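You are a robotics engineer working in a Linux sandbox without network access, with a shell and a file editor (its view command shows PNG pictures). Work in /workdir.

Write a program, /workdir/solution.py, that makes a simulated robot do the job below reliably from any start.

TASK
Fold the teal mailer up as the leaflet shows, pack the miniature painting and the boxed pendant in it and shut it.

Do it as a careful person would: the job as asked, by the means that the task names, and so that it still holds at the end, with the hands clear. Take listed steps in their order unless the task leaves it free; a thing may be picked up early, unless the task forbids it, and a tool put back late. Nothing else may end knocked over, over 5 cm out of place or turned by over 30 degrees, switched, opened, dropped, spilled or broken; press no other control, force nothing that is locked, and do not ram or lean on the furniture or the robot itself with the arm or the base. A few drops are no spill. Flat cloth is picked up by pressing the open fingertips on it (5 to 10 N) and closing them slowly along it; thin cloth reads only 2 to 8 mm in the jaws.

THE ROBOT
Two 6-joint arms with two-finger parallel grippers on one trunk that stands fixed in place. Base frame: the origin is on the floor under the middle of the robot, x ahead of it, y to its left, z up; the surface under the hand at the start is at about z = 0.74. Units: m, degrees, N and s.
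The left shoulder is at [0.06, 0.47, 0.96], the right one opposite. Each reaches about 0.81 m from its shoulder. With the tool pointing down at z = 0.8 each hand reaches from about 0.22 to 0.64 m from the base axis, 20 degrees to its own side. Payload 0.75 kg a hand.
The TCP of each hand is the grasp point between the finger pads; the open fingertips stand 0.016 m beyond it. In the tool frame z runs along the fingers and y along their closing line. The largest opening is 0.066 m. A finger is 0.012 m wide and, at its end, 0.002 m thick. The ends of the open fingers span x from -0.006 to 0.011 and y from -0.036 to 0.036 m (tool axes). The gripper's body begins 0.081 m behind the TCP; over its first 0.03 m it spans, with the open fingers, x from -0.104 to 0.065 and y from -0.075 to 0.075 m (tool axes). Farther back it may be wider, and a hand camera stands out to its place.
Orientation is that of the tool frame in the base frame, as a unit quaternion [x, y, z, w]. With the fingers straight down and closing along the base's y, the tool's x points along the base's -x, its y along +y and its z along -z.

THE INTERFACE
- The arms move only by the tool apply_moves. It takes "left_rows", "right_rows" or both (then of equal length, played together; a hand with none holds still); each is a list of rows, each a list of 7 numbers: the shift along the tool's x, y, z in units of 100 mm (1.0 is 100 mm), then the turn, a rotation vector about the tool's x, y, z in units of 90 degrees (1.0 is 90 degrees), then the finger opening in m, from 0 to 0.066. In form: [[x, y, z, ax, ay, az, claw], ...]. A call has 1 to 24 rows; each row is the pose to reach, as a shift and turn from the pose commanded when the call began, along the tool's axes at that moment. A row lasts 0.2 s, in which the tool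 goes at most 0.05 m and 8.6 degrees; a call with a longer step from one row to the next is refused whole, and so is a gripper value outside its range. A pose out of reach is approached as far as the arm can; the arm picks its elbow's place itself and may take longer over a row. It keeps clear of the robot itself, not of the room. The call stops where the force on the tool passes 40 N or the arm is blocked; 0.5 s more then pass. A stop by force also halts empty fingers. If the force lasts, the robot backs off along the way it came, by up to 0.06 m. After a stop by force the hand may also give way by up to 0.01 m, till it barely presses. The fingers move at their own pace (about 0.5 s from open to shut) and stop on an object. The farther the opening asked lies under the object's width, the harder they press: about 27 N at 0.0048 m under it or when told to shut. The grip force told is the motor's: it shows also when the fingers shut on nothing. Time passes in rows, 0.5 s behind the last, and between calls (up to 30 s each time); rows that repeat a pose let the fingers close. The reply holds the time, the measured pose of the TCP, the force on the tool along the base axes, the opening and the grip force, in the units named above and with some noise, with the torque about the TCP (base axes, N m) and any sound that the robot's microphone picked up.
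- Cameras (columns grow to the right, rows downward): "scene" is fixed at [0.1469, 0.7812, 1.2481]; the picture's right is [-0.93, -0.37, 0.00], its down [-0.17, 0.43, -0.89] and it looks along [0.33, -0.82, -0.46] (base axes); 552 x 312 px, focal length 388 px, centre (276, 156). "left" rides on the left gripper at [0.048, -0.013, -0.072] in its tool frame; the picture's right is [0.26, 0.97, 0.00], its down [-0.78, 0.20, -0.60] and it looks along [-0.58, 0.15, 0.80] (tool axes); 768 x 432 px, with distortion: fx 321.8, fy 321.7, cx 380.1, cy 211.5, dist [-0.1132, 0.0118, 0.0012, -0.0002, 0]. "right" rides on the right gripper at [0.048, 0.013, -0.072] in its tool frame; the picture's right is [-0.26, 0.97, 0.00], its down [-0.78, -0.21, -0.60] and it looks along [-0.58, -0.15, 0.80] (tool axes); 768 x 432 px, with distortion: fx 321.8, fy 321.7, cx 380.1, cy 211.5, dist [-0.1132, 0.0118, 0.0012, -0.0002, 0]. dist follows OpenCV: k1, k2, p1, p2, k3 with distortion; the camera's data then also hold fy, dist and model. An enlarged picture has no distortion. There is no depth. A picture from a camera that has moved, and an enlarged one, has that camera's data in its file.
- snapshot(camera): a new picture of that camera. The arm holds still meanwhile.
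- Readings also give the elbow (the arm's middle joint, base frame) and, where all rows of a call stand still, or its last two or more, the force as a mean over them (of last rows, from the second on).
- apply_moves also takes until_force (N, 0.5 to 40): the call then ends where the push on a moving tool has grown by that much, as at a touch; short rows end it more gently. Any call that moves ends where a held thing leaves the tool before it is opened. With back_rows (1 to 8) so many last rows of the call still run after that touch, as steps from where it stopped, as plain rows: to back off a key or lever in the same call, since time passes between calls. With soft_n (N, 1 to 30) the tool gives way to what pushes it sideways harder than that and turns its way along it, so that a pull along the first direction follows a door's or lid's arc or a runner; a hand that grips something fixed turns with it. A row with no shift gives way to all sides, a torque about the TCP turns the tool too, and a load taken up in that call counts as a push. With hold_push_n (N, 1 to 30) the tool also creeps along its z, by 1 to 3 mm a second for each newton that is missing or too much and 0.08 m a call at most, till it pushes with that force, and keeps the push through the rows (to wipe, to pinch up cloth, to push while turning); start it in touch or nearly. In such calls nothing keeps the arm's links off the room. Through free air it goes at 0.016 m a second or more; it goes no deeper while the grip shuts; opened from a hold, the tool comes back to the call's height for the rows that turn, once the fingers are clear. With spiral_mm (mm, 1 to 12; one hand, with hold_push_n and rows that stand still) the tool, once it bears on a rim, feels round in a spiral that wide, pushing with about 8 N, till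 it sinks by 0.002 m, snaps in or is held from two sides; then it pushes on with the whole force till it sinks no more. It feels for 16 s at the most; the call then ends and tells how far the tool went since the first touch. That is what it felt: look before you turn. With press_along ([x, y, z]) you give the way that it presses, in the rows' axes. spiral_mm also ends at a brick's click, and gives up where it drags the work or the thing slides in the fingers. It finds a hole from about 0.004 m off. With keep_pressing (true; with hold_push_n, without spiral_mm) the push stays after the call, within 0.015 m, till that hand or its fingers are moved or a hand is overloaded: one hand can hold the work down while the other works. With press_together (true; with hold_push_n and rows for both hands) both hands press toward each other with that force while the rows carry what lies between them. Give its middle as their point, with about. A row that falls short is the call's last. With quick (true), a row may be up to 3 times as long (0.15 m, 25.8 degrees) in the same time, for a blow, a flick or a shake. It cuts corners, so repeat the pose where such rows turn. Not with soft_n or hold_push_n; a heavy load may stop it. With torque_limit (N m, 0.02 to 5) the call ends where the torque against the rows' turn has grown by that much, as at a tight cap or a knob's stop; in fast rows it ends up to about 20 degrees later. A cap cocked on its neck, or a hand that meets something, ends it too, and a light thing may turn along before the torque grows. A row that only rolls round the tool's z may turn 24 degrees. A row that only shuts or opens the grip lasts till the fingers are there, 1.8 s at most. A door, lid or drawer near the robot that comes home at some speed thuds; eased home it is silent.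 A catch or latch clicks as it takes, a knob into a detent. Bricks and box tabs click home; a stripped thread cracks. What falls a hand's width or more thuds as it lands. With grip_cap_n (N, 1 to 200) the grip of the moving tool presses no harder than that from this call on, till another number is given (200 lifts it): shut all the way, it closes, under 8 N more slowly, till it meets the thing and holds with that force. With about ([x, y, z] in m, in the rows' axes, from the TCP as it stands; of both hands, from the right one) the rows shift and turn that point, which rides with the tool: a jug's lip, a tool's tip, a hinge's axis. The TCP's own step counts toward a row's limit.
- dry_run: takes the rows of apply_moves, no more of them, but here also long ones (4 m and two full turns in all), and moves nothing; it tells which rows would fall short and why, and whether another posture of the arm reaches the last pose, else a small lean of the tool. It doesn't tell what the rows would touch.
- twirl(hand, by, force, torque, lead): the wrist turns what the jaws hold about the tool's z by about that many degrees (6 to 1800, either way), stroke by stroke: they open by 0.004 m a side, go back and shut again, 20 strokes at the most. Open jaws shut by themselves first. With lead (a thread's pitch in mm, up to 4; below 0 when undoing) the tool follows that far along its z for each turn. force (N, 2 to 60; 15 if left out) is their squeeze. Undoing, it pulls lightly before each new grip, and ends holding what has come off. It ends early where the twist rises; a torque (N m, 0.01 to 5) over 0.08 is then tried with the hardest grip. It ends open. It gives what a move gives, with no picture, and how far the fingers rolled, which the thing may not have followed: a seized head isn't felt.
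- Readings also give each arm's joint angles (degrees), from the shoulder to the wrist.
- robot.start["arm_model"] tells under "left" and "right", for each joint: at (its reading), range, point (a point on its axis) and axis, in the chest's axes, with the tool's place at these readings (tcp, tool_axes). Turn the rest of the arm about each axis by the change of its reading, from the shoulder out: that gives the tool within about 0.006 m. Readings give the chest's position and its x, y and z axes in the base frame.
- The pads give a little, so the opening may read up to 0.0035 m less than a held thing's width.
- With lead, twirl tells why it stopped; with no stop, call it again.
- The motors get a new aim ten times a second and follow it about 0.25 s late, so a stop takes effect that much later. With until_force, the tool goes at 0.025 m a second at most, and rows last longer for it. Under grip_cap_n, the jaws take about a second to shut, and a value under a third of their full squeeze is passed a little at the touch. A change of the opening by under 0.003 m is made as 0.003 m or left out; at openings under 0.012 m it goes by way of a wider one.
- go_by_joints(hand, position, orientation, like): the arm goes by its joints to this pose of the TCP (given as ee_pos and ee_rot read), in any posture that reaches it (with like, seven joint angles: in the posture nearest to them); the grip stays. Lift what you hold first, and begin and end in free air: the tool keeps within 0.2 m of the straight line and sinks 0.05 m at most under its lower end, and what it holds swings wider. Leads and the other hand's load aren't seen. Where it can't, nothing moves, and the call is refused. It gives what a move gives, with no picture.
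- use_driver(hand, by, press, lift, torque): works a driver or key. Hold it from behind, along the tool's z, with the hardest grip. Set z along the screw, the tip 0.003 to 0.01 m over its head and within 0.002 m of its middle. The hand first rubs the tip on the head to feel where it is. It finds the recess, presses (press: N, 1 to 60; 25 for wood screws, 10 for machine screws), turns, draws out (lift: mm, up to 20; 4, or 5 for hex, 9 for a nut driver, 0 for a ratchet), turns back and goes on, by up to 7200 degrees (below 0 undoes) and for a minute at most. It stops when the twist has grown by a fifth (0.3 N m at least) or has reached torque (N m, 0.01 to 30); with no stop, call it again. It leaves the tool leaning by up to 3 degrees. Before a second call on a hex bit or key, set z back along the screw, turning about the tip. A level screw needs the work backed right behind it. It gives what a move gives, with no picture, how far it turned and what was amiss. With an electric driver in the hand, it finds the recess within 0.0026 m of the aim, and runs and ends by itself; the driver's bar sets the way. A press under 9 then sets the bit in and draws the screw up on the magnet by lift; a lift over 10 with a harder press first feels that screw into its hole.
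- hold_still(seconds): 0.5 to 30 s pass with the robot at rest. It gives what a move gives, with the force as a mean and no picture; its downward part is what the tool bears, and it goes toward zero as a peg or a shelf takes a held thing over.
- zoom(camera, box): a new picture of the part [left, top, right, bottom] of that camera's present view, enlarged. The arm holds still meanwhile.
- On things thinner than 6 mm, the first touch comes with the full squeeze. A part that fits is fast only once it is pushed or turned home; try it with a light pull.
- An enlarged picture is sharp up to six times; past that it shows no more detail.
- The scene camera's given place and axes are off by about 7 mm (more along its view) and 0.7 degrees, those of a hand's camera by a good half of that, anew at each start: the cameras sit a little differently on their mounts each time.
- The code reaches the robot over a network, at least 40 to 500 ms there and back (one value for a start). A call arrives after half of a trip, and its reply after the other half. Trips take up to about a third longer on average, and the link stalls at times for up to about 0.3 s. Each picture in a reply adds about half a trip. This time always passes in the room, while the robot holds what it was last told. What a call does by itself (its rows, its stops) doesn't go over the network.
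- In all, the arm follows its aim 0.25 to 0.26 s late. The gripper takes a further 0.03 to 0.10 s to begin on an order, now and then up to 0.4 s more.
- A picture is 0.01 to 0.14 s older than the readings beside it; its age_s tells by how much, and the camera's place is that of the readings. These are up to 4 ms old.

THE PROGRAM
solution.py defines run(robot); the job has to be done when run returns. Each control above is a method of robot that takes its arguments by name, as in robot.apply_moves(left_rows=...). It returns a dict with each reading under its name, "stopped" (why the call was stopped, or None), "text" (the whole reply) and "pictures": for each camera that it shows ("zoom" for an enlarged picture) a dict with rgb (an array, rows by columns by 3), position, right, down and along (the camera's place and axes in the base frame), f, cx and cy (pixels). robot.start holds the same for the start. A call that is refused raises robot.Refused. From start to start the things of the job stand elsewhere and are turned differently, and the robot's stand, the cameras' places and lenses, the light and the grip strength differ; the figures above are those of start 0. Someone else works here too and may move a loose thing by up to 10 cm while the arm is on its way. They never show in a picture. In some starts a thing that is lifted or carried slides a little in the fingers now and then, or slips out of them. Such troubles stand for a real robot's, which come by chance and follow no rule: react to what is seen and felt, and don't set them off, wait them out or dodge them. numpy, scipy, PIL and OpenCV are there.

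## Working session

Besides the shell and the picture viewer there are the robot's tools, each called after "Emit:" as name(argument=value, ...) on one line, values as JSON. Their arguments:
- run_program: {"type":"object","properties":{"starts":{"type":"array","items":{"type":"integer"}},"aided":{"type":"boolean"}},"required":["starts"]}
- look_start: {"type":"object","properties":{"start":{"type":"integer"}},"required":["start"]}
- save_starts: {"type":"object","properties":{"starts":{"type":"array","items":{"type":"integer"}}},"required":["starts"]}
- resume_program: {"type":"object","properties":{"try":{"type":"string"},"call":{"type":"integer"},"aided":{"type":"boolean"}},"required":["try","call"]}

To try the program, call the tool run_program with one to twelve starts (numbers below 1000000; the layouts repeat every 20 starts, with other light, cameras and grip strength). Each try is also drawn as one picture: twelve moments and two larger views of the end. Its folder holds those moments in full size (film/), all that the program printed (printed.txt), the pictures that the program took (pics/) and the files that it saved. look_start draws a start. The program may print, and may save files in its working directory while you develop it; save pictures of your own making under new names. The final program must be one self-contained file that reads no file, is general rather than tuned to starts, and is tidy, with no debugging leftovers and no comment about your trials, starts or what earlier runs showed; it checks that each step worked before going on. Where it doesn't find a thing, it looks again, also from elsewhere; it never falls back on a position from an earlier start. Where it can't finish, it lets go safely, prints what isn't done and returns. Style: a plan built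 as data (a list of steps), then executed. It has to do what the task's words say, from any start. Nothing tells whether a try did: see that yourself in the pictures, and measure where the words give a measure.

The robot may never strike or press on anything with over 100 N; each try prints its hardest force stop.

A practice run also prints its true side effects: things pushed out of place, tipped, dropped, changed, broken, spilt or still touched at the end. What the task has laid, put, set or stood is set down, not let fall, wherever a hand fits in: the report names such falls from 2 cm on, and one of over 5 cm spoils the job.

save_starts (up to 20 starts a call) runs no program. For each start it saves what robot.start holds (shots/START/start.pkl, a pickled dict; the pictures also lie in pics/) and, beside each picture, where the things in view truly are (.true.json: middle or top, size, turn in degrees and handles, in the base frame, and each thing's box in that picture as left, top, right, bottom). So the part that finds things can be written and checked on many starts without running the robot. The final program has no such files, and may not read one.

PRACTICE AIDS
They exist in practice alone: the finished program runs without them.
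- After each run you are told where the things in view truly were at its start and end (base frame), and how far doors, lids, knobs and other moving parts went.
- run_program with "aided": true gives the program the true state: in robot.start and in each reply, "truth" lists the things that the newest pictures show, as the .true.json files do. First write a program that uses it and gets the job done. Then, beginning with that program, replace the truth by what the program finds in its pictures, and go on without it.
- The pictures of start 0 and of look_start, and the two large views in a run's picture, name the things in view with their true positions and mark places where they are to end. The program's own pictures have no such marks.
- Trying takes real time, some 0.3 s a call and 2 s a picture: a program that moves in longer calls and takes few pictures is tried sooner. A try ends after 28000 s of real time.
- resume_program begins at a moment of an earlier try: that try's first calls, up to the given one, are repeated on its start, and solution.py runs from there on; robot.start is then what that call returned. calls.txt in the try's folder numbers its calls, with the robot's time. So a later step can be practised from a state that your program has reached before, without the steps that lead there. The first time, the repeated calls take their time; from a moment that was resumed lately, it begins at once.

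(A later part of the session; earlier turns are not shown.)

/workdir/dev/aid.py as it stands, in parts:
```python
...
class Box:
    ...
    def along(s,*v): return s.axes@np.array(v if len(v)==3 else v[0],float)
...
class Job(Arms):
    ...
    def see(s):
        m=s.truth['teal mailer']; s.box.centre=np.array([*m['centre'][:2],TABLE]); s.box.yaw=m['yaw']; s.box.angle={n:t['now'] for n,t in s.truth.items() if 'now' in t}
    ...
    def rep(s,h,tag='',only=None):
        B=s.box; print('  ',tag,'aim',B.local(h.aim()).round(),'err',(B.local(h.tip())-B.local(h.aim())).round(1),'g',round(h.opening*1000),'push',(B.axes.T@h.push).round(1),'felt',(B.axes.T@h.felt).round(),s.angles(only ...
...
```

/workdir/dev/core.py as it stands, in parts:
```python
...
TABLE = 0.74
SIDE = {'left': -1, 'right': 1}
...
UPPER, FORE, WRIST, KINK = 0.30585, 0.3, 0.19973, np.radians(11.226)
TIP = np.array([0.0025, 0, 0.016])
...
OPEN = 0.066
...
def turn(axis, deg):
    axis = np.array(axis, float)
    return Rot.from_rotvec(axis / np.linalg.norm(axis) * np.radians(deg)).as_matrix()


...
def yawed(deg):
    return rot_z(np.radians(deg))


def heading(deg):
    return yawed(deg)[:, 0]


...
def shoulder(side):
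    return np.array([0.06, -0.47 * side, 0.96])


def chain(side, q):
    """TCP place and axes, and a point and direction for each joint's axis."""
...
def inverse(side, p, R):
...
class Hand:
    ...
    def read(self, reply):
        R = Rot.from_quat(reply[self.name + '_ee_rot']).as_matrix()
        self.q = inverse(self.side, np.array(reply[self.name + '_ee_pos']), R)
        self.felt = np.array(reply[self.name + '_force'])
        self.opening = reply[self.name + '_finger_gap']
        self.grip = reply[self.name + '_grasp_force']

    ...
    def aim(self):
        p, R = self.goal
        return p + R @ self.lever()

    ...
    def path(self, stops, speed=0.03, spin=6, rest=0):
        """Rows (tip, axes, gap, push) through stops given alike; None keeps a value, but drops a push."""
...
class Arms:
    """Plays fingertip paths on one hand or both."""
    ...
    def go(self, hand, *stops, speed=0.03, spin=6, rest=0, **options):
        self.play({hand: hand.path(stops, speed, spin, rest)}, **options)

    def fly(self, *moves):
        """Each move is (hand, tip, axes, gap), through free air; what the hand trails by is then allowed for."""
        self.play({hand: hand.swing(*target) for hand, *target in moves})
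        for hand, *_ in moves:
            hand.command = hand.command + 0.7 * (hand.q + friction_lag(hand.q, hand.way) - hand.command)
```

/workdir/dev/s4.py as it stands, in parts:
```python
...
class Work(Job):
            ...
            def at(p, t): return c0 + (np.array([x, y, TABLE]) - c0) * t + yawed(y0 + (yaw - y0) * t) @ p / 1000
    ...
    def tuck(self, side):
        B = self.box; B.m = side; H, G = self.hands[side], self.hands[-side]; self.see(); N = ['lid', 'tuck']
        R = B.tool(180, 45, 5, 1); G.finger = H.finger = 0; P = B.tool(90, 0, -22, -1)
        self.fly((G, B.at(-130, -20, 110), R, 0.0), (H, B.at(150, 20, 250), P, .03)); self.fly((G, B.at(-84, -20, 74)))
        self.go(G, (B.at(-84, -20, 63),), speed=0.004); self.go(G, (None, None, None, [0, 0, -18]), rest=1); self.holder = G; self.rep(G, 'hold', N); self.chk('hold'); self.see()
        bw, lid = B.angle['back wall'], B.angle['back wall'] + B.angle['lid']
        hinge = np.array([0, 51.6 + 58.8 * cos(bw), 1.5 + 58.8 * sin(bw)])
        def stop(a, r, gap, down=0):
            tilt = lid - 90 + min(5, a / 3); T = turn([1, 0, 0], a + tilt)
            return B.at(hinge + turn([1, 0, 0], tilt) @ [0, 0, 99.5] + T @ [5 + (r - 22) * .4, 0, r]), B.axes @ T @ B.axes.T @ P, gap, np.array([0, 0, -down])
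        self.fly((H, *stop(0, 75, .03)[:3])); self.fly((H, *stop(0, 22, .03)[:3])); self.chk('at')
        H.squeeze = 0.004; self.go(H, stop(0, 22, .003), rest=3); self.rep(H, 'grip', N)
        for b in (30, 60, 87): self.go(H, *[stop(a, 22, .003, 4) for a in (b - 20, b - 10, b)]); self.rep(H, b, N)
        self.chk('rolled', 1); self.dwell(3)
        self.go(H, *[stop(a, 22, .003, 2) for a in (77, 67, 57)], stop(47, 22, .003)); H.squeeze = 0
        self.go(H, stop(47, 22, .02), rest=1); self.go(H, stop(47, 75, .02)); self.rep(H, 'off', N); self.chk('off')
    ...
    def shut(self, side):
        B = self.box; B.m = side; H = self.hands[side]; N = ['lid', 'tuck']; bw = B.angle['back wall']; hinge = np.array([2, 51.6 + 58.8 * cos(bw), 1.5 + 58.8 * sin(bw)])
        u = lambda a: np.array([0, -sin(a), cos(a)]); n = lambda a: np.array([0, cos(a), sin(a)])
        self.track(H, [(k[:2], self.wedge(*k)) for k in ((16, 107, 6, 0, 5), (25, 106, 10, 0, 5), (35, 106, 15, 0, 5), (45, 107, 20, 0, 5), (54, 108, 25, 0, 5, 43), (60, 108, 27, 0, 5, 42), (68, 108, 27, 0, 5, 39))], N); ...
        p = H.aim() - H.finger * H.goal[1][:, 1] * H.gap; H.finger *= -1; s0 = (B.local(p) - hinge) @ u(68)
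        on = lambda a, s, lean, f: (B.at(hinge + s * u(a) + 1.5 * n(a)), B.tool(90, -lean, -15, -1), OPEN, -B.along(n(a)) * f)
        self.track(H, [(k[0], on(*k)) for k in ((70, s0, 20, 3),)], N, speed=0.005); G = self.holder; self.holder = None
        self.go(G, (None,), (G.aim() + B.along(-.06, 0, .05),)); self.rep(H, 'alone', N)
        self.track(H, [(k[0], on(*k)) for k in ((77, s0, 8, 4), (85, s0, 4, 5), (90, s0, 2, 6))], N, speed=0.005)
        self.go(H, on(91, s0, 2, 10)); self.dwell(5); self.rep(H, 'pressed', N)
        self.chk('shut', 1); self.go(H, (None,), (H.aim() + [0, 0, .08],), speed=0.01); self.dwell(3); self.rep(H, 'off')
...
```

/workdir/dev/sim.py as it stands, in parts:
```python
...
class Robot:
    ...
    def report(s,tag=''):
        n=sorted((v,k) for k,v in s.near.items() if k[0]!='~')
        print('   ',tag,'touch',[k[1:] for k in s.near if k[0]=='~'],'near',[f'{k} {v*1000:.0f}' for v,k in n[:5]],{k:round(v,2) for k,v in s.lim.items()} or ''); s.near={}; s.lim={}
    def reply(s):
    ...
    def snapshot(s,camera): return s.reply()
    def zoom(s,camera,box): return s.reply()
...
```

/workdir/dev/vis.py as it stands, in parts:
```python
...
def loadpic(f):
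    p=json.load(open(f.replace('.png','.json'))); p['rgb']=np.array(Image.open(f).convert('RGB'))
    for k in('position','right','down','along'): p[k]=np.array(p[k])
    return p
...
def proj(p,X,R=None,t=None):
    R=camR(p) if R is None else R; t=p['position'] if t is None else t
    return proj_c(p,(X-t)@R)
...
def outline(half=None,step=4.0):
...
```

View /workdir/tmp/m.png

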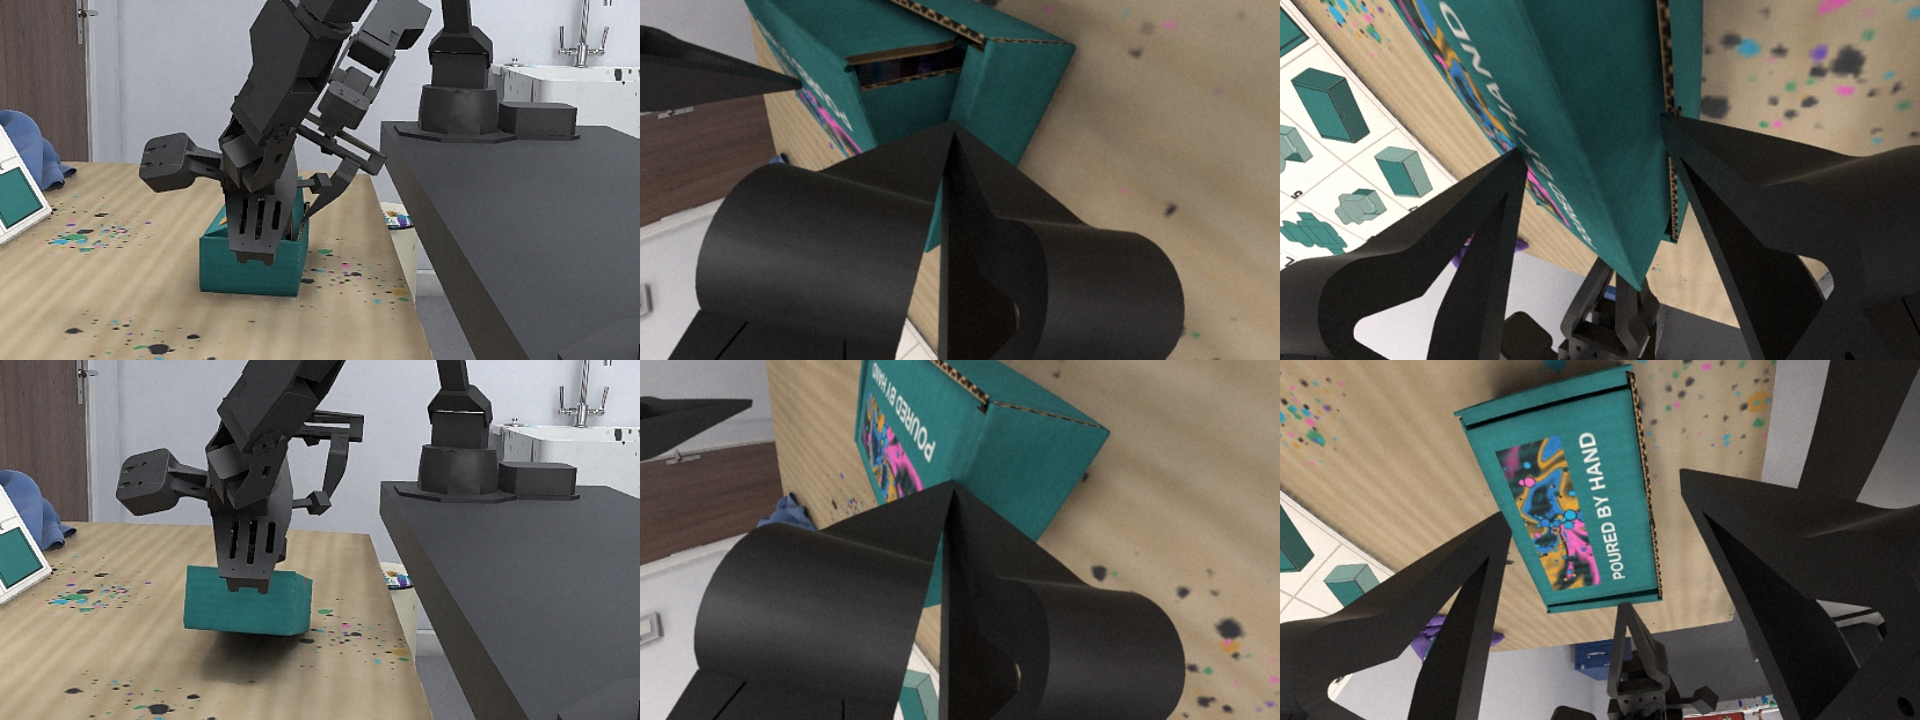

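```bash
cd /workdir
python3 - <<'E'
s=open('dev/s4.py').read()
old=s[s.index("        self.fly((G, B.at(-130, -20, 110), R, 0.0), (H, B.at(150"):s.index("        bw, lid = B.angle['back wall'], B.angle['back wall'] + B.angle['lid']")]
s=s.replace(old,"        self.fly((G, B.at(-200, -10, 110), R, OPEN), (H, B.at(150, 20, 250), P, .03)); self.see()\n")
s=s.replace("""; G = self.holder; self.holder = None
        self.go(G, (None,), (G.aim() + B.along(-.06, 0, .05),)); self.rep(H, 'alone', N)""","")
open('dev/s4.py','w').write(s)
E
cat dev/core.py dev/aid.py dev/s4.py > solution.py; python3 -c "import ast;ast.parse(open('solution.py').read())"; sed -n '/def tuck(/,/^PLAN/p' dev/s4.py | grep -n "G\b"
```

```text
2:        B = self.box; B.m = side; H, G = self.hands[side], self.hands[-side]; self.see(); N = ['lid', 'tuck']
3:        R = B.tool(180, 45, 5, 1); G.finger = H.finger = 0; P = B.tool(90, 0, -22, -1)
4:        self.fly((G, B.at(-200, -10, 110), R, OPEN), (H, B.at(150, 20, 250), P, .03)); self.see()
```

Emit:
resume_program(try="044_start6", call=345, aided=true)

```text
start 6: the program ran to its end; ended at 683 s after 45 calls; force stops 0; side effects: none; picture: runs/046_start6/film.png
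truly, at the start (base frame, m): teal mailer middle [0.35, -0.008, 0.741], turned -108.0 degrees; miniature painting middle [0.365, 0.304, 0.748], turned -84.0 degrees; teal mailer inside top [0.354, -0.009, 0.743], turned -108.0 degrees; boxed pendant middle [0.338, -0.267, 0.749], turned -91.0 degrees; teal mailer right wall top middle [0.303, -0.152, 0.741], turned to -0.0 degrees (shut 90.0, open 0.0); teal mailer right outer wall middle [0.314, -0.12, 0.741], turned to -0.0 degrees (shut 90.0, open 0.0); teal mailer right inner wall middle [0.293, -0.182, 0.741], turned to -0.0 degrees (shut 90.0, open 0.0); teal mailer right back ear middle [0.392, -0.135, 0.741], turned to 0.0 degrees (shut 90.0, open 0.0); teal mailer right front ear middle [0.241, -0.085, 0.741], turned to -0.0 degrees (shut 90.0, open 0.0); teal mailer right lid wing middle [0.472, -0.152, 0.741], turned to 0.0 degrees (shut 90.0, open 0.0); teal mailer back wall middle [0.428, -0.034, 0.741], turned to -0.0 degrees (shut 90.0, open 0.0); teal mailer left front ear middle [0.308, 0.119, 0.741], turned to -0.0 degrees (shut 90.0, open 0.0); teal mailer front wall middle [0.274, 0.017, 0.741], turned to 0.0 degrees (shut 90.0, open 0.0); teal mailer left wall top middle [0.398, 0.135, 0.741], turned to -0.0 degrees (shut 90.0, open 0.0); teal mailer left inner wall middle [0.408, 0.165, 0.741], turned to -0.0 degrees (shut 90.0, open 0.0); teal mailer left outer wall middle [0.387, 0.104, 0.741], turned to -0.0 degrees (shut 90.0, open 0.0)
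truly, at the end (base frame, m): teal mailer lid middle [0.374, -0.003, 0.798], turned to 91.5 degrees (shut 90.0, open 0.0); teal mailer front wall middle [0.322, 0.001, 0.771], turned to 89.3 degrees (shut 90.0, open 0.0); teal mailer tuck flap middle [0.325, 0.001, 0.77], turned to 88.0 degrees (shut 90.0, open 0.0); teal mailer right wall top middle [0.367, -0.088, 0.8], turned to 91.4 degrees (shut 90.0, open 0.0); teal mailer left wall top middle [0.38, 0.082, 0.8], turned to 92.1 degrees (shut 90.0, open 0.0); teal mailer left lid wing middle [0.381, 0.072, 0.777], turned to 94.3 degrees (shut 90.0, open 0.0); teal mailer back wall middle [0.425, -0.007, 0.771], turned to 91.2 degrees (shut 90.0, open 0.0); teal mailer right inner wall middle [0.368, -0.084, 0.772], turned to 87.9 degrees (shut 90.0, open 0.0); teal mailer left outer wall middle [0.38, 0.085, 0.771], turned to 89.5 degrees (shut 90.0, open 0.0); teal mailer left front ear middle [0.351, 0.084, 0.77], turned to 89.4 degrees (shut 90.0, open 0.0); teal mailer left inner wall middle [0.38, 0.078, 0.772], turned to 87.2 degrees (shut 90.0, open 0.0)
truly, parts that move: teal mailer right wall top turns from 90 (shut) to 0 (open) degrees: -0 at the start, -0 to 91.8 on the way, 91.4 at the end; teal mailer right outer wall turns from 90 (shut) to 0 (open) degrees: -0 at the start, -0 to 89.5 on the way, 89.5 at the end; teal mailer right inner wall turns from 90 (shut) to 0 (open) degrees: -0 at the start, -0 to 87.9 on the way, 87.9 at the end; teal mailer right back ear turns from 90 (shut) to 0 (open) degrees: 0 at the start, 0 to 89.5 on the way, 89.5 at the end; teal mailer right front ear turns from 90 (shut) to 0 (open) degrees: -0 at the start, -0 to 89.4 on the way, 89.4 at the end; teal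 mailer right lid wing turns from 90 (shut) to 0 (open) degrees: 0 at the start, 0 to 94.4 on the way, 94.3 at the end; teal mailer back wall turns from 90 (shut) to 0 (open) degrees: -0 at the start, -0 to 91.3 on the way, 91.2 at the end; teal mailer left front ear turns from 90 (shut) to 0 (open) degrees: -0 at the start, -0 to 89.5 on the way, 89.4 at the end
0.4] g 49 push [ 1.   0.1 -4.9] felt [-12.   8.   3.] [372.  -2.] y-96 t0 llw=94 l=9 rlw=94 tf=96
   (8, 108) aim [  2.  -3. 141.] err [-0.1 -1.2 -0.5] g 43 push [ 1.4 -0.2 -4.6] felt [-9.  4.  3.] [372.  -2.] y-96 t0 llw=94 l=12 rlw=94 tf=109
== step 28 done, call 369, t 654 [372.  -2.] y-96 t0 bw=91 fw=90 lbe=89 lfe=89 liw=87 llw=94 low=90 lwt=92 l=12 rbe=90 rfe=89 riw=88 rlw=94 row=90 rwt=92 tf=109
   (16, 107) aim [  2. -14. 133.] err [ 0.9  1.9 -1.6] g 44 push [ 0. -0. -5.] felt [-10.   7.   3.] [372.  -2.] y-96 t0 llw=94 l=13 rlw=94 tf=114
   (25, 106) aim [  2. -25. 123.] err [0.8 2.5 0.5] g 47 push [ 0.7 -0.9 -3.9] felt [-10.   6.   1.] [372.  -2.] y-96 t0 llw=94 l=20 rlw=94 tf=112
   (35, 106) aim [  2. -35. 109.] err [ 0.2 -0.7 -0.3] g 47 push [ 0.7 -1.3 -4.1] felt [-8.  4.  3.] [372.  -2.] y-96 t0 llw=94 l=33 rlw=94 tf=109
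   (45, 107) aim [  2. -41.  93.] err [-0.9 -3.1  1.3] g 47 push [ 0.3 -1.  -4.2] felt [-1.  1.  5.] [372.  -2.] y-96 t0 llw=94 l=44 rlw=94 tf=107
   (54, 108) aim [  2. -44.  78.] err [-3.8 -4.4 -2.9] g 47 push [-1.   0.1 -5.7] felt [-1. -1.  8.] [374.  -2.] y-96 t0 llw=94 l=58 rlw=94 tf=105
   (60, 108) aim [  2. -45.  69.] err [-3.8 -1.8  3. ] g 49 push [ 3.7 -1.2 -1.6] felt [-2. -2. 16.] [375.  -2.] y-96 t0 llw=94 l=58 rlw=94 tf=106
   (68, 108) aim [  2. -45.  59.] err [-0.7 -1.4 -2.3] g 51 push [ 4.2 -1.5 -2.3] felt [-2. -0.  6.] [377.  -2.] y-96 t0 llw=94 l=71 rlw=94 tf=103
   70 aim [ 2.  0. 80.] err [ 0.4  3.8 -3.1] g 66 push [-0.  -1.  -2.8] felt [ 1.  1. -1.] [375.  -5.] y-94 t0 llw=94 l=73 rlw=94 tf=102
   77 aim [ 2. -2. 74.] err [-0.3  3.5 -0.9] g 66 push [-0.  -0.9 -3.9] felt [ 9. -3.  5.] [374.  -4.] y-94 t0 llw=94 l=78 rlw=94 tf=100
   85 aim [ 2. -3. 67.] err [ 0.1  2.2 -1.4] g 66 push [ 3.  -2.6 -2.6] felt [ 6. -2.  4.] [373.  -4.] y-94 t0 llw=94 l=87 rlw=94 tf=93
   90 aim [ 2. -4. 62.] err [ 0.8  0.6 -0.9] g 66 push [ 4.4 -3.5 -2. ] felt [ 7. -3.  5.] [373.  -4.] y-94 t0 llw=94 l=91 rlw=94 tf=88
   pressed aim [ 2. -4. 61.] err [-0.6  1.7 -0.2] g 66 push [  0.    0.2 -10. ] felt [ 9. -5. 15.] [373.  -3.] y-94 t0 llw=94 l=92 rlw=94 tf=88
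   off aim [  2.  -4. 141.] err [-0.   3.8  1.1] g 66 push [0. 0. 0.] felt [-3.  1. -5.] [374.  -3.] y-94 t0 bw=91 fw=89 lbe=89 lfe=89 liw=87 llw=94 low=90 lwt=92 l=92 rbe=90 rfe=89 riw=88 rlw=94 row=90 rwt=91 tf=88
== step 29 done, call 390, t 682 [374.  -3.] y-94 t0 bw=91 fw=89 lbe=89 lfe=89 liw=87 llw=94 low=90 lwt=92 l=92 rbe=90 rfe=89 riw=88 rlw=94 row=90 rwt=91 tf=88
```

View /workdir/runs/046_start6/film.png

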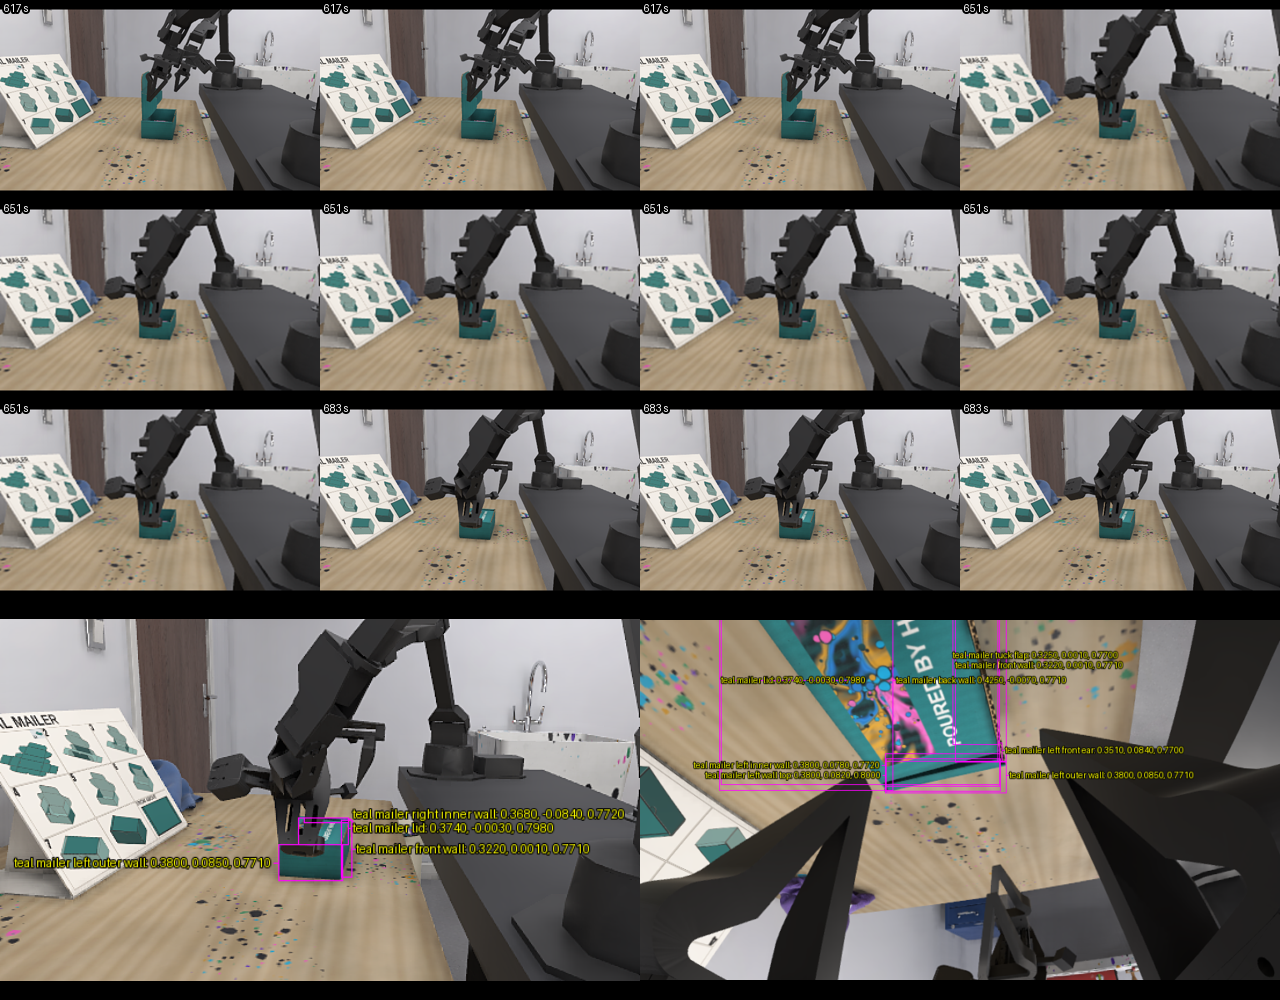

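```bash
cd /workdir; cp dev/s4.py dev/s4_ok046.py
head -16 runs/046_start6/printed.txt; cat dev/vis.py; cat tmp/k2.py; cat dev/loc.py; ls shots/0 shots/0/pics
```

```text
NOTE ['taken']
NOTE ['taken']
   grip aim [  5.  54. 182.] err [ 0.3 -0.6 -0.8] g 2 push [0. 0. 0.] felt [ 2. -1.  4.] [368.  -1.] y-94 t0 llw=94 rlw=94
   30 aim [  5.  33. 178.] err [-0.3 -4.3  0.4] g 2 push [ 0.  0. -4.] felt [-7.  3.  3.] [369.  -1.] y-95 t0 llw=94 l=7 rlw=94 tf=24
   60 aim [  5.  25. 169.] err [-2.3 -2.   0.2] g 2 push [ 0.  0. -4.] felt [ 0. -2.  8.] [373.   0.] y-95 t0 llw=94 l=7 rlw=94 tf=56
   87 aim [  5.  23. 159.] err [-2.3 -1.2 -0.5] g 2 push [ 0.  0. -4.] felt [ 6. -2.  7.] [373.   0.] y-95 t0 llw=94 l=6 rlw=94 tf=84
   off aim [ 26. -13. 207.] err [-1.2 -1.3 -0.4] g 20 push [0. 0. 0.] felt [-9.  2. -3.] [372.  -2.] y-96 t0 llw=94 rlw=94 tf=47
== step 27 done, call 360, t 643 [372.  -2.] y-96 t0 bw=90 fw=90 lbe=89 lfe=89 liw=87 llw=94 low=90 lwt=92 rbe=89 rfe=89 riw=88 rlw=94 row=90 rwt=92 tf=47
   (2, 60) aim [  2.  10. 182.] err [-0.2  0.8  1.2] g 66 push [ 0.   0.2 -1.5] felt [-12.  10.   2.] [372.  -2.] y-96 t0 llw=94 l=4 rlw=94 tf=56
   (3, 80) aim [  2.   3. 167.] err [-0.5  0.2 -0.7] g 59 push [ 0.2  0.3 -4.5] felt [-9.  7.  2.] [372.  -2.] y-96 t0 llw=94 l=7 rlw=94 tf=77
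   (5, 98) aim [  2.  -1. 151.] err [-0.5 -0.6 -0.4] g 49 push [ 1.   0.1 -4.9] felt [-12.   8.   3.] [372.  -2.] y-96 t0 llw=94 l=9 rlw=94 tf=96
   (8, 108) aim [  2.  -3. 141.] err [-0.1 -1.2 -0.5] g 43 push [ 1.4 -0.2 -4.6] felt [-9.  4.  3.] [372.  -2.] y-96 t0 llw=94 l=12 rlw=94 tf=109
== step 28 done, call 369, t 654 [372.  -2.] y-96 t0 bw=91 fw=90 lbe=89 lfe=89 liw=87 llw=94 low=90 lwt=92 l=12 rbe=90 rfe=89 riw=88 rlw=94 row=90 rwt=92 tf=109
   (16, 107) aim [  2. -14. 133.] err [ 0.9  1.9 -1.6] g 44 push [ 0. -0. -5.] felt [-10.   7.   3.] [372.  -2.] y-96 t0 llw=94 l=13 rlw=94 tf=114
   (25, 106) aim [  2. -25. 123.] err [0.8 2.5 0.5] g 47 push [ 0.7 -0.9 -3.9] felt [-10.   6.   1.] [372.  -2.] y-96 t0 llw=94 l=20 rlw=94 tf=112
   (35, 106) aim [  2. -35. 109.] err [ 0.2 -0.7 -0.3] g 47 push [ 0.7 -1.3 -4.1] felt [-8.  4.  3.] [372.  -2.] y-96 t0 llw=94 l=33 rlw=94 tf=109
import numpy as np, cv2, json, pickle, glob
from PIL import Image
from scipy.spatial.transform import Rotation as Rot
np.set_printoptions(suppress=True, precision=4, linewidth=200)
def loadpic(f):
    p=json.load(open(f.replace('.png','.json'))); p['rgb']=np.array(Image.open(f).convert('RGB'))
    for k in('position','right','down','along'): p[k]=np.array(p[k])
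    return p
def camR(p):
    R=np.array([p['right'],p['down'],p['along']]).T
    u,_,v=np.linalg.svd(R); return u@v
def proj_c(p,X):
    x=X[...,0]/X[...,2]; y=X[...,1]/X[...,2]
    if 'dist' in p:
        k1,k2,p1,p2,k3=p['dist']; r2=np.minimum(x*x+y*y,3.5); d=1+k1*r2+k2*r2*r2+k3*r2**3
        x,y=x*d+2*p1*x*y+p2*(r2+2*x*x), y*d+p1*(r2+2*y*y)+2*p2*x*y
    return np.stack([p['f']*x+p['cx']-0.5,p.get('fy',p['f'])*y+p['cy']-0.5],-1)
def proj(p,X,R=None,t=None):
    R=camR(p) if R is None else R; t=p['position'] if t is None else t
    return proj_c(p,(X-t)@R)
def rz(d): return Rot.from_euler('z',d,degrees=True).as_matrix()
def rect(p,c,yaw,R=None,t=None,s=2,box=(-230,-130,230,280),z=0.0):
    xs=np.arange(box[0],box[2],1/s)/1000; ys=np.arange(box[3],box[1],-1/s)/1000
    G=np.stack([*np.meshgrid(xs,ys),np.full((len(ys),len(xs)),z)],-1)@rz(yaw).T+c
    uv=proj(p,G,R,t).astype(np.float32)
    return cv2.remap(p['rgb'],uv[...,0],uv[...,1],cv2.INTER_CUBIC)
from scipy.optimize import least_squares
from scipy.ndimage import map_coordinates, gaussian_filter, gaussian_filter1d
HALF=[[(13,-110.3),(82,-110.3)],[(88,-108.3),(106.5,-107),(133,-93),(133,-59)],[(135,-52.7),(147,-52.7)],[(151,-48.6),(210.5,-46),(210.5,-12)],[(210.5,12),(210.5,46),(151,48.6)],[(147,52.7),(135,52.7)],
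      [(133,59),(133,93),(106.5,107),(100,107.4)],[(100,121),(110,131),(120,144),(127.7,154.5),(127.7,185.5),(81,202.5)],[(73.5,214),(73.5,238),(70,251),(63,259),(52,263),(0,263)]]
def outline(half=None,step=4.0):
    P=[];N=[]
    for ch in (half or HALF):
        for a,b in zip(ch[:-1],ch[1:]):
            a=np.array(a,float);b=np.array(b,float);L=np.linalg.norm(b-a);d=(b-a)/L;n=max(1,int(L/step))
            for k in range(n):
                q=a+(b-a)*(k+.5)/n
                for s in(1,-1): P.append([s*q[0],q[1],0]);N.append([s*d[1],-d[0],0])
    return np.array(P)/1000,np.array(N)
def teal(rgb):
    f=rgb.astype(np.float32); return gaussian_filter(f[...,1]-f[...,0],0.6), gaussian_filter(f.sum(2)/3,0.6)
def fitcam(p,c,yaw,R=None,t=None,half=None,verbose=False):
    P,N=outline(half); P=P@rz(yaw).T+c; N=N@rz(yaw).T
    R=camR(p) if R is None else R; t=p['position'].copy() if t is None else t
    R0,t0=R.copy(),t.copy()
    T,L=teal(p['rgb']); H,W=T.shape; lev=np.percentile(T,97)
    for rad in (30,20,12,6,4,3,3):
        uv=proj(p,P,R,t); d=proj(p,P+N*0.001,R,t)-uv
        tg=proj(p,P+np.cross(N,[0,0,1])*0.001,R,t)-uv; tg/=np.linalg.norm(tg,axis=1)[:,None]
        n=np.stack([tg[:,1],-tg[:,0]],1); n*=np.sign((n*d).sum(1))[:,None]
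        s=np.arange(-rad-7,rad+7.01,0.5); Q=uv[:,None]+n[:,None]*s[None,:,None]
        pr=map_coordinates(T,[Q[...,1],Q[...,0]],order=1,mode='nearest'); lu=map_coordinates(L,[Q[...,1],Q[...,0]],order=1,mode='nearest')
        g=-np.gradient(pr,axis=1)*2
        out=np.roll(pr,-13,1); outl=np.roll(lu,-13,1); ins=np.roll(pr,5,1)
        g=g*(out<0)*(outl>70)*(ins>0.4*lev)*(np.abs(s)<=rad)
        k=g.argmax(1); i=np.arange(len(P)); k=np.clip(k,1,len(s)-2)
        a,b,c_=g[i,k-1],g[i,k],g[i,k+1]; off=s[k]+0.5*np.clip(0.5*(a-c_)/(a-2*b+c_-1e-9),-.5,.5)
        e=uv+n*off[:,None]
        ok=(b>0.12*lev)&(e[:,0]>3)&(e[:,0]<W-4)&(e[:,1]>3)&(e[:,1]<H-4)&(((P-t)@R)[:,2]>0.03)&(np.hypot(*(((P-t)@R)[:,:2]/((P-t)@R)[:,2:]).T)<1.8)
        def res(x):
            Rn=Rot.from_rotvec(x[:3]).as_matrix()@R0; tn=t0+x[3:]
            return np.r_[((proj(p,P[ok],Rn,tn)-e[ok])*n[ok]).sum(1),x[:3]/0.05*rad/6,x[3:]/0.02*rad/6]
        x=least_squares(res,np.r_[Rot.from_matrix(R@R0.T).as_rotvec(),t-t0],loss='cauchy',f_scale=rad/5).x
        R=Rot.from_rotvec(x[:3]).as_matrix()@R0; t=t0+x[3:]
    r=res(x)[:-6]
    fitcam.last=(ok,e,n)
    return R,t,ok.sum(),np.median(np.abs(r))
exec(open('tmp/k1.py').read().split("for h in('left'")[0])
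for h in('left','right'):
    fs=[f for f in fits if h in f]; L=[st]+[log[i-1] for i,l in enumerate(log) if l['tag']=='snap '+h]
    D=[]
    for f,l in zip(fs,L):
        p=loadpic(f); R,t=fits[f]; q=l[h+'_joint angles']; tcp,Rt,ax,pt=fk(st['arm_model'][h],q)
        Rr=Rot.from_quat(l[h+'_ee_rot']).as_matrix(); pr=np.array(l[h+'_ee_pos'])
        w=Rot.from_matrix(R@camR(p).T).as_rotvec(); d=t-p['position']
        idx=[0,1,3,4,5,6]
        Jq=np.vstack([np.cross(ax,p['position']-pt).T,ax.T])[:,idx]
        Jm=np.zeros((6,6)); Jm[:3,:3]=Rr; Jm[3:,3:]=Rr
        m=[(pt[3]+pt[1])/2,(pt[3]+pt[5])/2,pt[6]]; ms=[0.8,0.8,0.9]
        tau=[sum(ms[k]*np.cross(m[k]-pt[j],[0,0,-9.8])@ax[j] for k in range(3) if k>=lo) for j,lo in zip(idx,[0,0,1,2,2,2])]
        Jf=np.vstack([np.cross(ax,pr-pt).T,ax.T])[:,idx]
        fr=Jf.T@np.r_[l[h+'_force'],l[h+'_torque']]
        Jb=np.zeros((6,6)); Jb[:3,:3]=np.eye(3); Jb[3:,3:]=np.eye(3); Jb[:3,3:]=np.cross(np.eye(3),p['position']-[0.35,0,.74]).T
        D.append((np.r_[d,w],Jq,Jm,Jq*np.array(tau),Jb,Jq*fr,Rr,pr-p['position'],fr,tau))
    for name,use in (('q',[1]),('q+mount',[1,2]),('q+m+grav',[1,2,3]),('q+m+grav+base',[1,2,3,4]),('q+m+g+fr',[1,2,3,5])):
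        W=np.diag([1,1,1,.15,.15,.15])/0.0005
        pri={1:[.04]*6,2:[.003]*3+[.006]*3,3:[.005]*3+[.01]*3,4:[.001]*3+[.003]*3,5:[.003]*3+[.02]*3}
        A=np.vstack([W@np.hstack([d[u] for u in use]) for d in D]); y=np.concatenate([W@d[0] for d in D]); pr_=np.concatenate([pri[u] for u in use])
        x=np.linalg.solve(A.T@A+np.diag(1/pr_**2),A.T@y)
        r=np.array([d[0]-np.hstack([d[u] for u in use])@x for d in D])
        tip=np.array([ri[:3]+np.cross(ri[3:],d[7]) for ri,d in zip(r,D)])
        print(h,name,'tip rms mm',(tip.std(0)*1000).round(2),'rot',np.degrees(r[:,3:].std(0)).round(2))
        print('    q',np.degrees(x[:6]).round(2),'rest',(x[6:]*1000).round(1))
    print(np.array([d[8] for d in D]).round(2)[:8])
import sys,os,time; sys.path.insert(0,'/workdir/dev'); import sim, numpy as np
os.makedirs('/workdir/tmp/loc',exist_ok=True); os.chdir('/workdir/tmp/loc')
import types; mod=sys.modules['sol']=types.ModuleType('sol'); G=mod.__dict__; exec(open('/workdir/solution.py').read(),G)
kw=eval(f'dict({sys.argv[1]})') if len(sys.argv)>1 else dict(pose=(.35,-.008,-108))
r=sim.Robot(dq=G.get('DQ6'),**kw); t=time.time()
try: G['run'](r)
finally: r.save(); print('sim',round(r.d.time),'real',round(time.time()-t))
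shots/0:
pics
start.pkl

shots/0/pics:
000_left.json
000_left.png
000_left.true.json
000_right.json
000_right.png
000_right.true.json
000_scene.json
000_scene.png
000_scene.true.json
```

```bash
cd /workdir; cat > tmp/top.py <<'E'
import sys; sys.path.insert(0,'dev'); from vis import *
T=[]
for s in range(20):
    p=loadpic(f'shots/{s}/pics/000_scene.png')
    xs=np.arange(.8,.1,-.003); ys=np.arange(.5,-.5,-.003)
    X,Y=np.meshgrid(xs,ys,indexing='ij'); G=np.stack([X,Y,X*0+.74],-1)
    uv=proj(p,G).astype(np.float32); im=cv2.remap(p['rgb'],uv[...,0],uv[...,1],cv2.INTER_LINEAR)
    P,N=outline(); P=P@rz(-90).T+[.355,0,0]
    for q in P: im[int((.8-q[0])/.003),int((.5-q[1])/.003)]=(255,0,0)
    cv2.putText(im,str(s),(3,18),0,.7,(255,255,0),2); T.append(im)
cv2.imwrite('tmp/m.png',np.vstack([np.hstack(T[i:i+5]) for i in range(0,20,5)])[:,:,::-1])
E
python3 tmp/top.py
```

```text
(no output)
```

View /workdir/tmp/m.png

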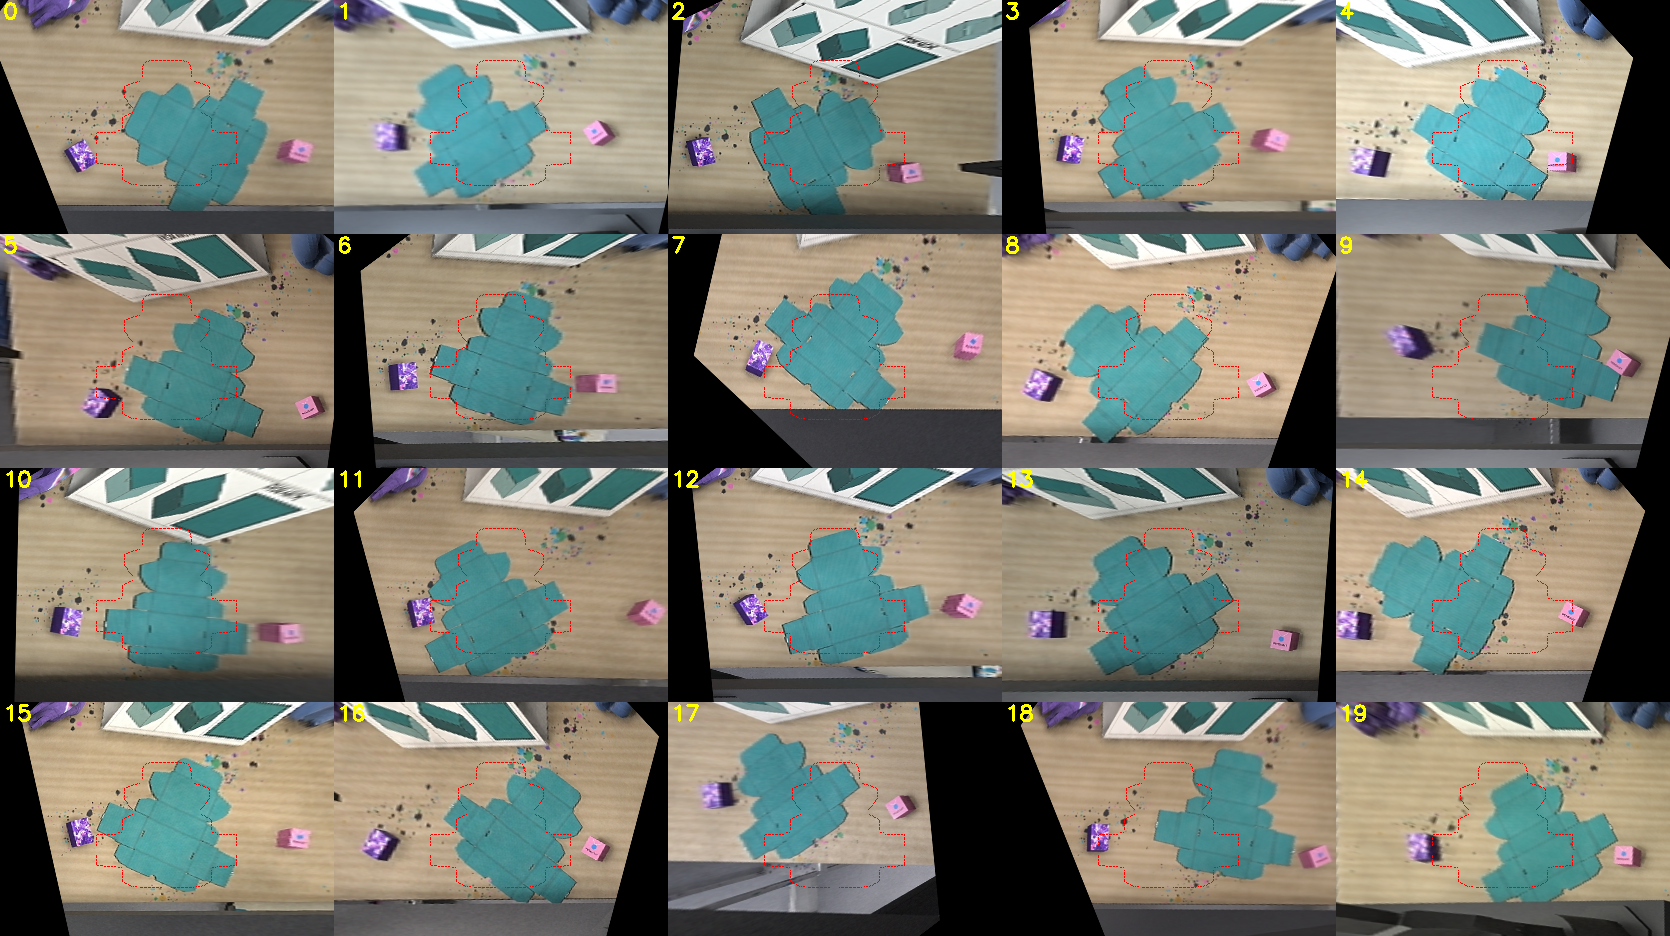

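```bash
cd /workdir; cat > tmp/design.py <<'E'
import sys,pickle,glob; exec(open('dev/core.py').read()); np.set_printoptions(suppress=True,precision=2,linewidth=200)
W=[]
for f in glob.glob('runs/03[1-9]*/log.pkl')+glob.glob('runs/04*/log.pkl'):
    for r in pickle.load(open(f,'rb')):
        for n,s in SIDE.items():
            if n+'_ee_pos' not in r: continue
            p=np.array(r[n+'_ee_pos']); R=Rot.from_quat(r[n+'_ee_rot']).as_matrix()
            if abs(p[1])<.23 and p[2]<.87:
                q=inverse(s,p,R); W.append(q*[s,1,1,s,1,s])
W=np.array(W); W=W[np.unique((W*10).round(),axis=0,return_index=True)[1]]; print(len(W),np.degrees(np.percentile(W,[0,5,50,95,100],axis=0)))
CAM=np.array([.048,.013,-.072]); AL=np.array([-.58,-.15,.8])
def jac(q,local):
    p,R,pts,ax=chain(1,q); c=p+R@local
    J=np.zeros((6,21)); J[:3,:6]=np.cross(ax,c-pts).T; J[3:,:6]=ax.T
    J[:3,12:15]=np.eye(3); J[3:,15:18]=np.eye(3); J[:3,15:18]=np.cross(np.eye(3),c-[.35,0,.74]).T
    J[:3,18:20]=np.eye(3)[:,:2]; J[5,20]=1; J[:3,20]=np.cross([0,0,1],c-[.35,0,.74])
    return J,R,c
def camj(q):
    J,R,c=jac(q,CAM); J[:3,6:9]=R; J[3:,9:12]=R; return J
JT=np.array([jac(q,TIP)[0][:3] for q in W]); M=np.einsum('nij,nik->jk',JT,JT)/len(W)
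sig=np.r_[np.radians([2,1,1,3,2,2]),[.003]*3,[.007]*3,[.001]*3,[.003]*3,.02,.02,.05]
def info(q):
    J=camj(q); p,R,*_=chain(1,q); c=p+R@CAM; a=R@AL; g=c+a*(.74-c[2])/a[2]
    T=np.eye(6); T[:3,3:]=np.cross(np.eye(3),g-c).T
    A=np.vstack([(T@J)[:3]/.0005,J[3:]/np.radians(.15)]); return A.T@A
def tool(az,back,aside):
    x=np.array([0,1,0.]); z=np.array([0,0,-1.]); 
def pose(look,to,by): return turn(heading(to+90),by)@yawed(look+180)@np.diag([1,-1,-1.])
rng=np.random.default_rng(0); C=[]
while len(C)<4000:
    tip=np.array([rng.choice(np.arange(.28,.49,.02)),rng.choice(np.arange(-.25,-.09,.02)),.74+rng.choice([.08,.1,.12,.15,.18])]); k=(rng.choice(np.arange(-30,200,15)),rng.choice(np.arange(0,360,15)),rng.choice([0,15,30,45])); R=pose(*k)
    p=tip-R@TIP
    try: q=inverse(1,p,R)
    except Trouble: continue
    if np.linalg.norm(p-R[:,2]*WRIST-shoulder(1))>.56 or abs(q[5])>2.7 or q[4]<.5 or q[4]>2.1 or abs(q[3])>2: continue
    body=p+np.array([[x,y,z] for x,y in((-.115,.03),(-.115,-.03),(.075,0),(0,.075),(0,-.075)) for z in(-.08,-.14)])@R.T
    if body[:,1].max()>-.025 or body[:,0].min()<.22 or body[:,0].max()>.56 or body[:,2].min()<.81: continue
    c=p+R@CAM; a=R@AL
    if a[2]>-.6: continue
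    g=c+a*(.74-c[2])/a[2]
    if np.hypot(g[0]-.41,g[1])>.11: continue
    C.append((tip,k,q,info(q)))
I=np.array([c[3] for c in C]); H0=np.diag(1/sig**2)
for n in (3,4,5,6):
    sel=list(rng.choice(len(C),n))
    for it in range(4):
        for i in range(n):
            H=H0+sum(I[j] for k,j in enumerate(sel) if k!=i); v=np.einsum('nij,ji->n',np.linalg.inv(H+I),M); sel[i]=v.argmin()
    print(n,'tip rms mm',(np.sqrt(v.min())*1000).round(2))
    for j in sel: print('   ',(C[j][0]-[0,0,.74]),C[j][1],np.degrees(C[j][2]).round())
E
python3 tmp/design.py 2>&1 | sed 's/np.int64//g'
```

```text
359 [[  14.72    7.93   43.99  -36.11   19.07 -150.32]
 [  22.19   16.4    56.24  -29.46   24.63 -122.58]
 [  46.     32.46  104.08   22.22   45.45   21.65]
 [  64.51   50.58  128.35  113.52   67.66  140.24]
 [  72.15   61.82  145.82  157.36   78.57  171.49]]
3 tip rms mm 1.27
    [ 0.32 -0.11  0.08] ((15), (270), (0)) [54. 28. 95.  0. 57. 39.]
    [ 0.4  -0.23  0.15] ((75), (345), (45)) [ 23.  42.  67.  27. 107. -53.]
    [ 0.42 -0.11  0.15] ((165), (180), (45)) [ 60.  23. 103. -59.  46. -65.]
4 tip rms mm 0.91
    [ 0.42 -0.11  0.12] ((165), (180), (45)) [ 60.  26. 104. -63.  44. -59.]
    [ 0.36 -0.13  0.08] ((75), (345), (45)) [ 34.  51.  65.  33.  96. -47.]
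    [ 0.48 -0.23  0.18] ((195), (255), (45)) [ 14.  15. 107.  56.  48. 143.]
    [ 0.32 -0.11  0.08] ((15), (240), (15)) [ 53.  20. 109.   3.  35.  36.]
5 tip rms mm 0.81
    [ 0.36 -0.13  0.08] ((75), (345), (45)) [ 34.  51.  65.  33.  96. -47.]
    [ 0.32 -0.11  0.08] ((15), (270), (0)) [54. 28. 95.  0. 57. 39.]
    [ 0.48 -0.23  0.18] ((195), (255), (45)) [ 14.  15. 107.  56.  48. 143.]
    [ 0.3  -0.17  0.1 ] ((30), (270), (30)) [ 39.   9. 128.  47.  32. -30.]
    [ 0.42 -0.11  0.15] ((165), (180), (45)) [ 60.  23. 103. -59.  46. -65.]
6 tip rms mm 0.74
    [ 0.42 -0.13  0.15] ((135), (180), (45)) [ 59.  20. 107. -60.  44. -34.]
    [ 0.36 -0.13  0.08] ((75), (345), (45)) [ 34.  51.  65.  33.  96. -47.]
    [ 0.32 -0.15  0.08] ((0), (270), (45)) [ 33.  18. 129.  85.  37. -41.]
    [ 0.48 -0.23  0.18] ((195), (255), (45)) [ 14.  15. 107.  56.  48. 143.]
    [ 0.3  -0.11  0.1 ] ((15), (15), (0)) [56. 24. 97.  0. 59. 41.]
    [ 0.36 -0.13  0.08] ((75), (345), (45)) [ 34.  51.  65.  33.  96. -47.]
```

```bash
cd /workdir; cat > dev/c1.py <<'E'
import pickle, time
VIEWS = [((0.32, 0.14, 0.17), 15, 270, 0), ((0.32, 0.15, 0.10), 0, 270, 45), ((0.35, 0.14, 0.10), 75, 345, 45),
         ((0.42, 0.13, 0.14), 165, 180, 45), ((0.46, 0.23, 0.17), 195, 255, 45), ((0.33, 0.34, 0.15), 0, 0, 0)]
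def run(robot):
    A = Arms(robot); D = []; t0 = time.time()
    truth = {t['name']: t for t in robot.start.get('truth', [])}
    for i, ((x, y, z), look, to, by) in enumerate(VIEWS):
        A.fly(*[(h, np.array([x, -s * y, TABLE + z]), turn(heading(s * to + 90), by) @ yawed(s * look + 180) @ np.diag([1, -1, -1.]), OPEN) for s, h in A.hands.items()])
        if __name__ == 'sol': robot.report(i); continue
        for s, h in A.hands.items():
            r = robot.snapshot(camera=h.name); truth.update({t['name']: t for t in r.get('truth', [])})
            D.append(dict(side=s, q=h.q, pic=r['pictures'][h.name], truth=dict(truth), reply={k: v for k, v in A.reply.items() if k not in ('pictures', 'truth')}))
    if __name__ == 'sol': return
    r = robot.snapshot(camera='scene'); D.append(dict(side=0, pic=r['pictures']['scene'], truth=dict(truth)))
    r = robot.zoom(camera='scene', box=[138, 78, 414, 260]); D.append(dict(side=0, pic=r['pictures']['zoom'], truth=dict(truth)))
    pickle.dump(dict(views=D, start=robot.start), open('cal.pkl', 'wb')); print(round(t0) % 10000, round(time.time()) % 10000)
E
cat dev/core.py dev/c1.py > solution.py; python3 dev/loc.py "pose=(.36,0,-91)"
```

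```text
    0 touch [] near [] 
    1 touch [] near [] 
    2 touch [] near [] 
    3 touch [] near ['left d405|right d405 -0'] 
    4 touch [] near [] 
    5 touch [] near [] 
sim 39 real 6
```

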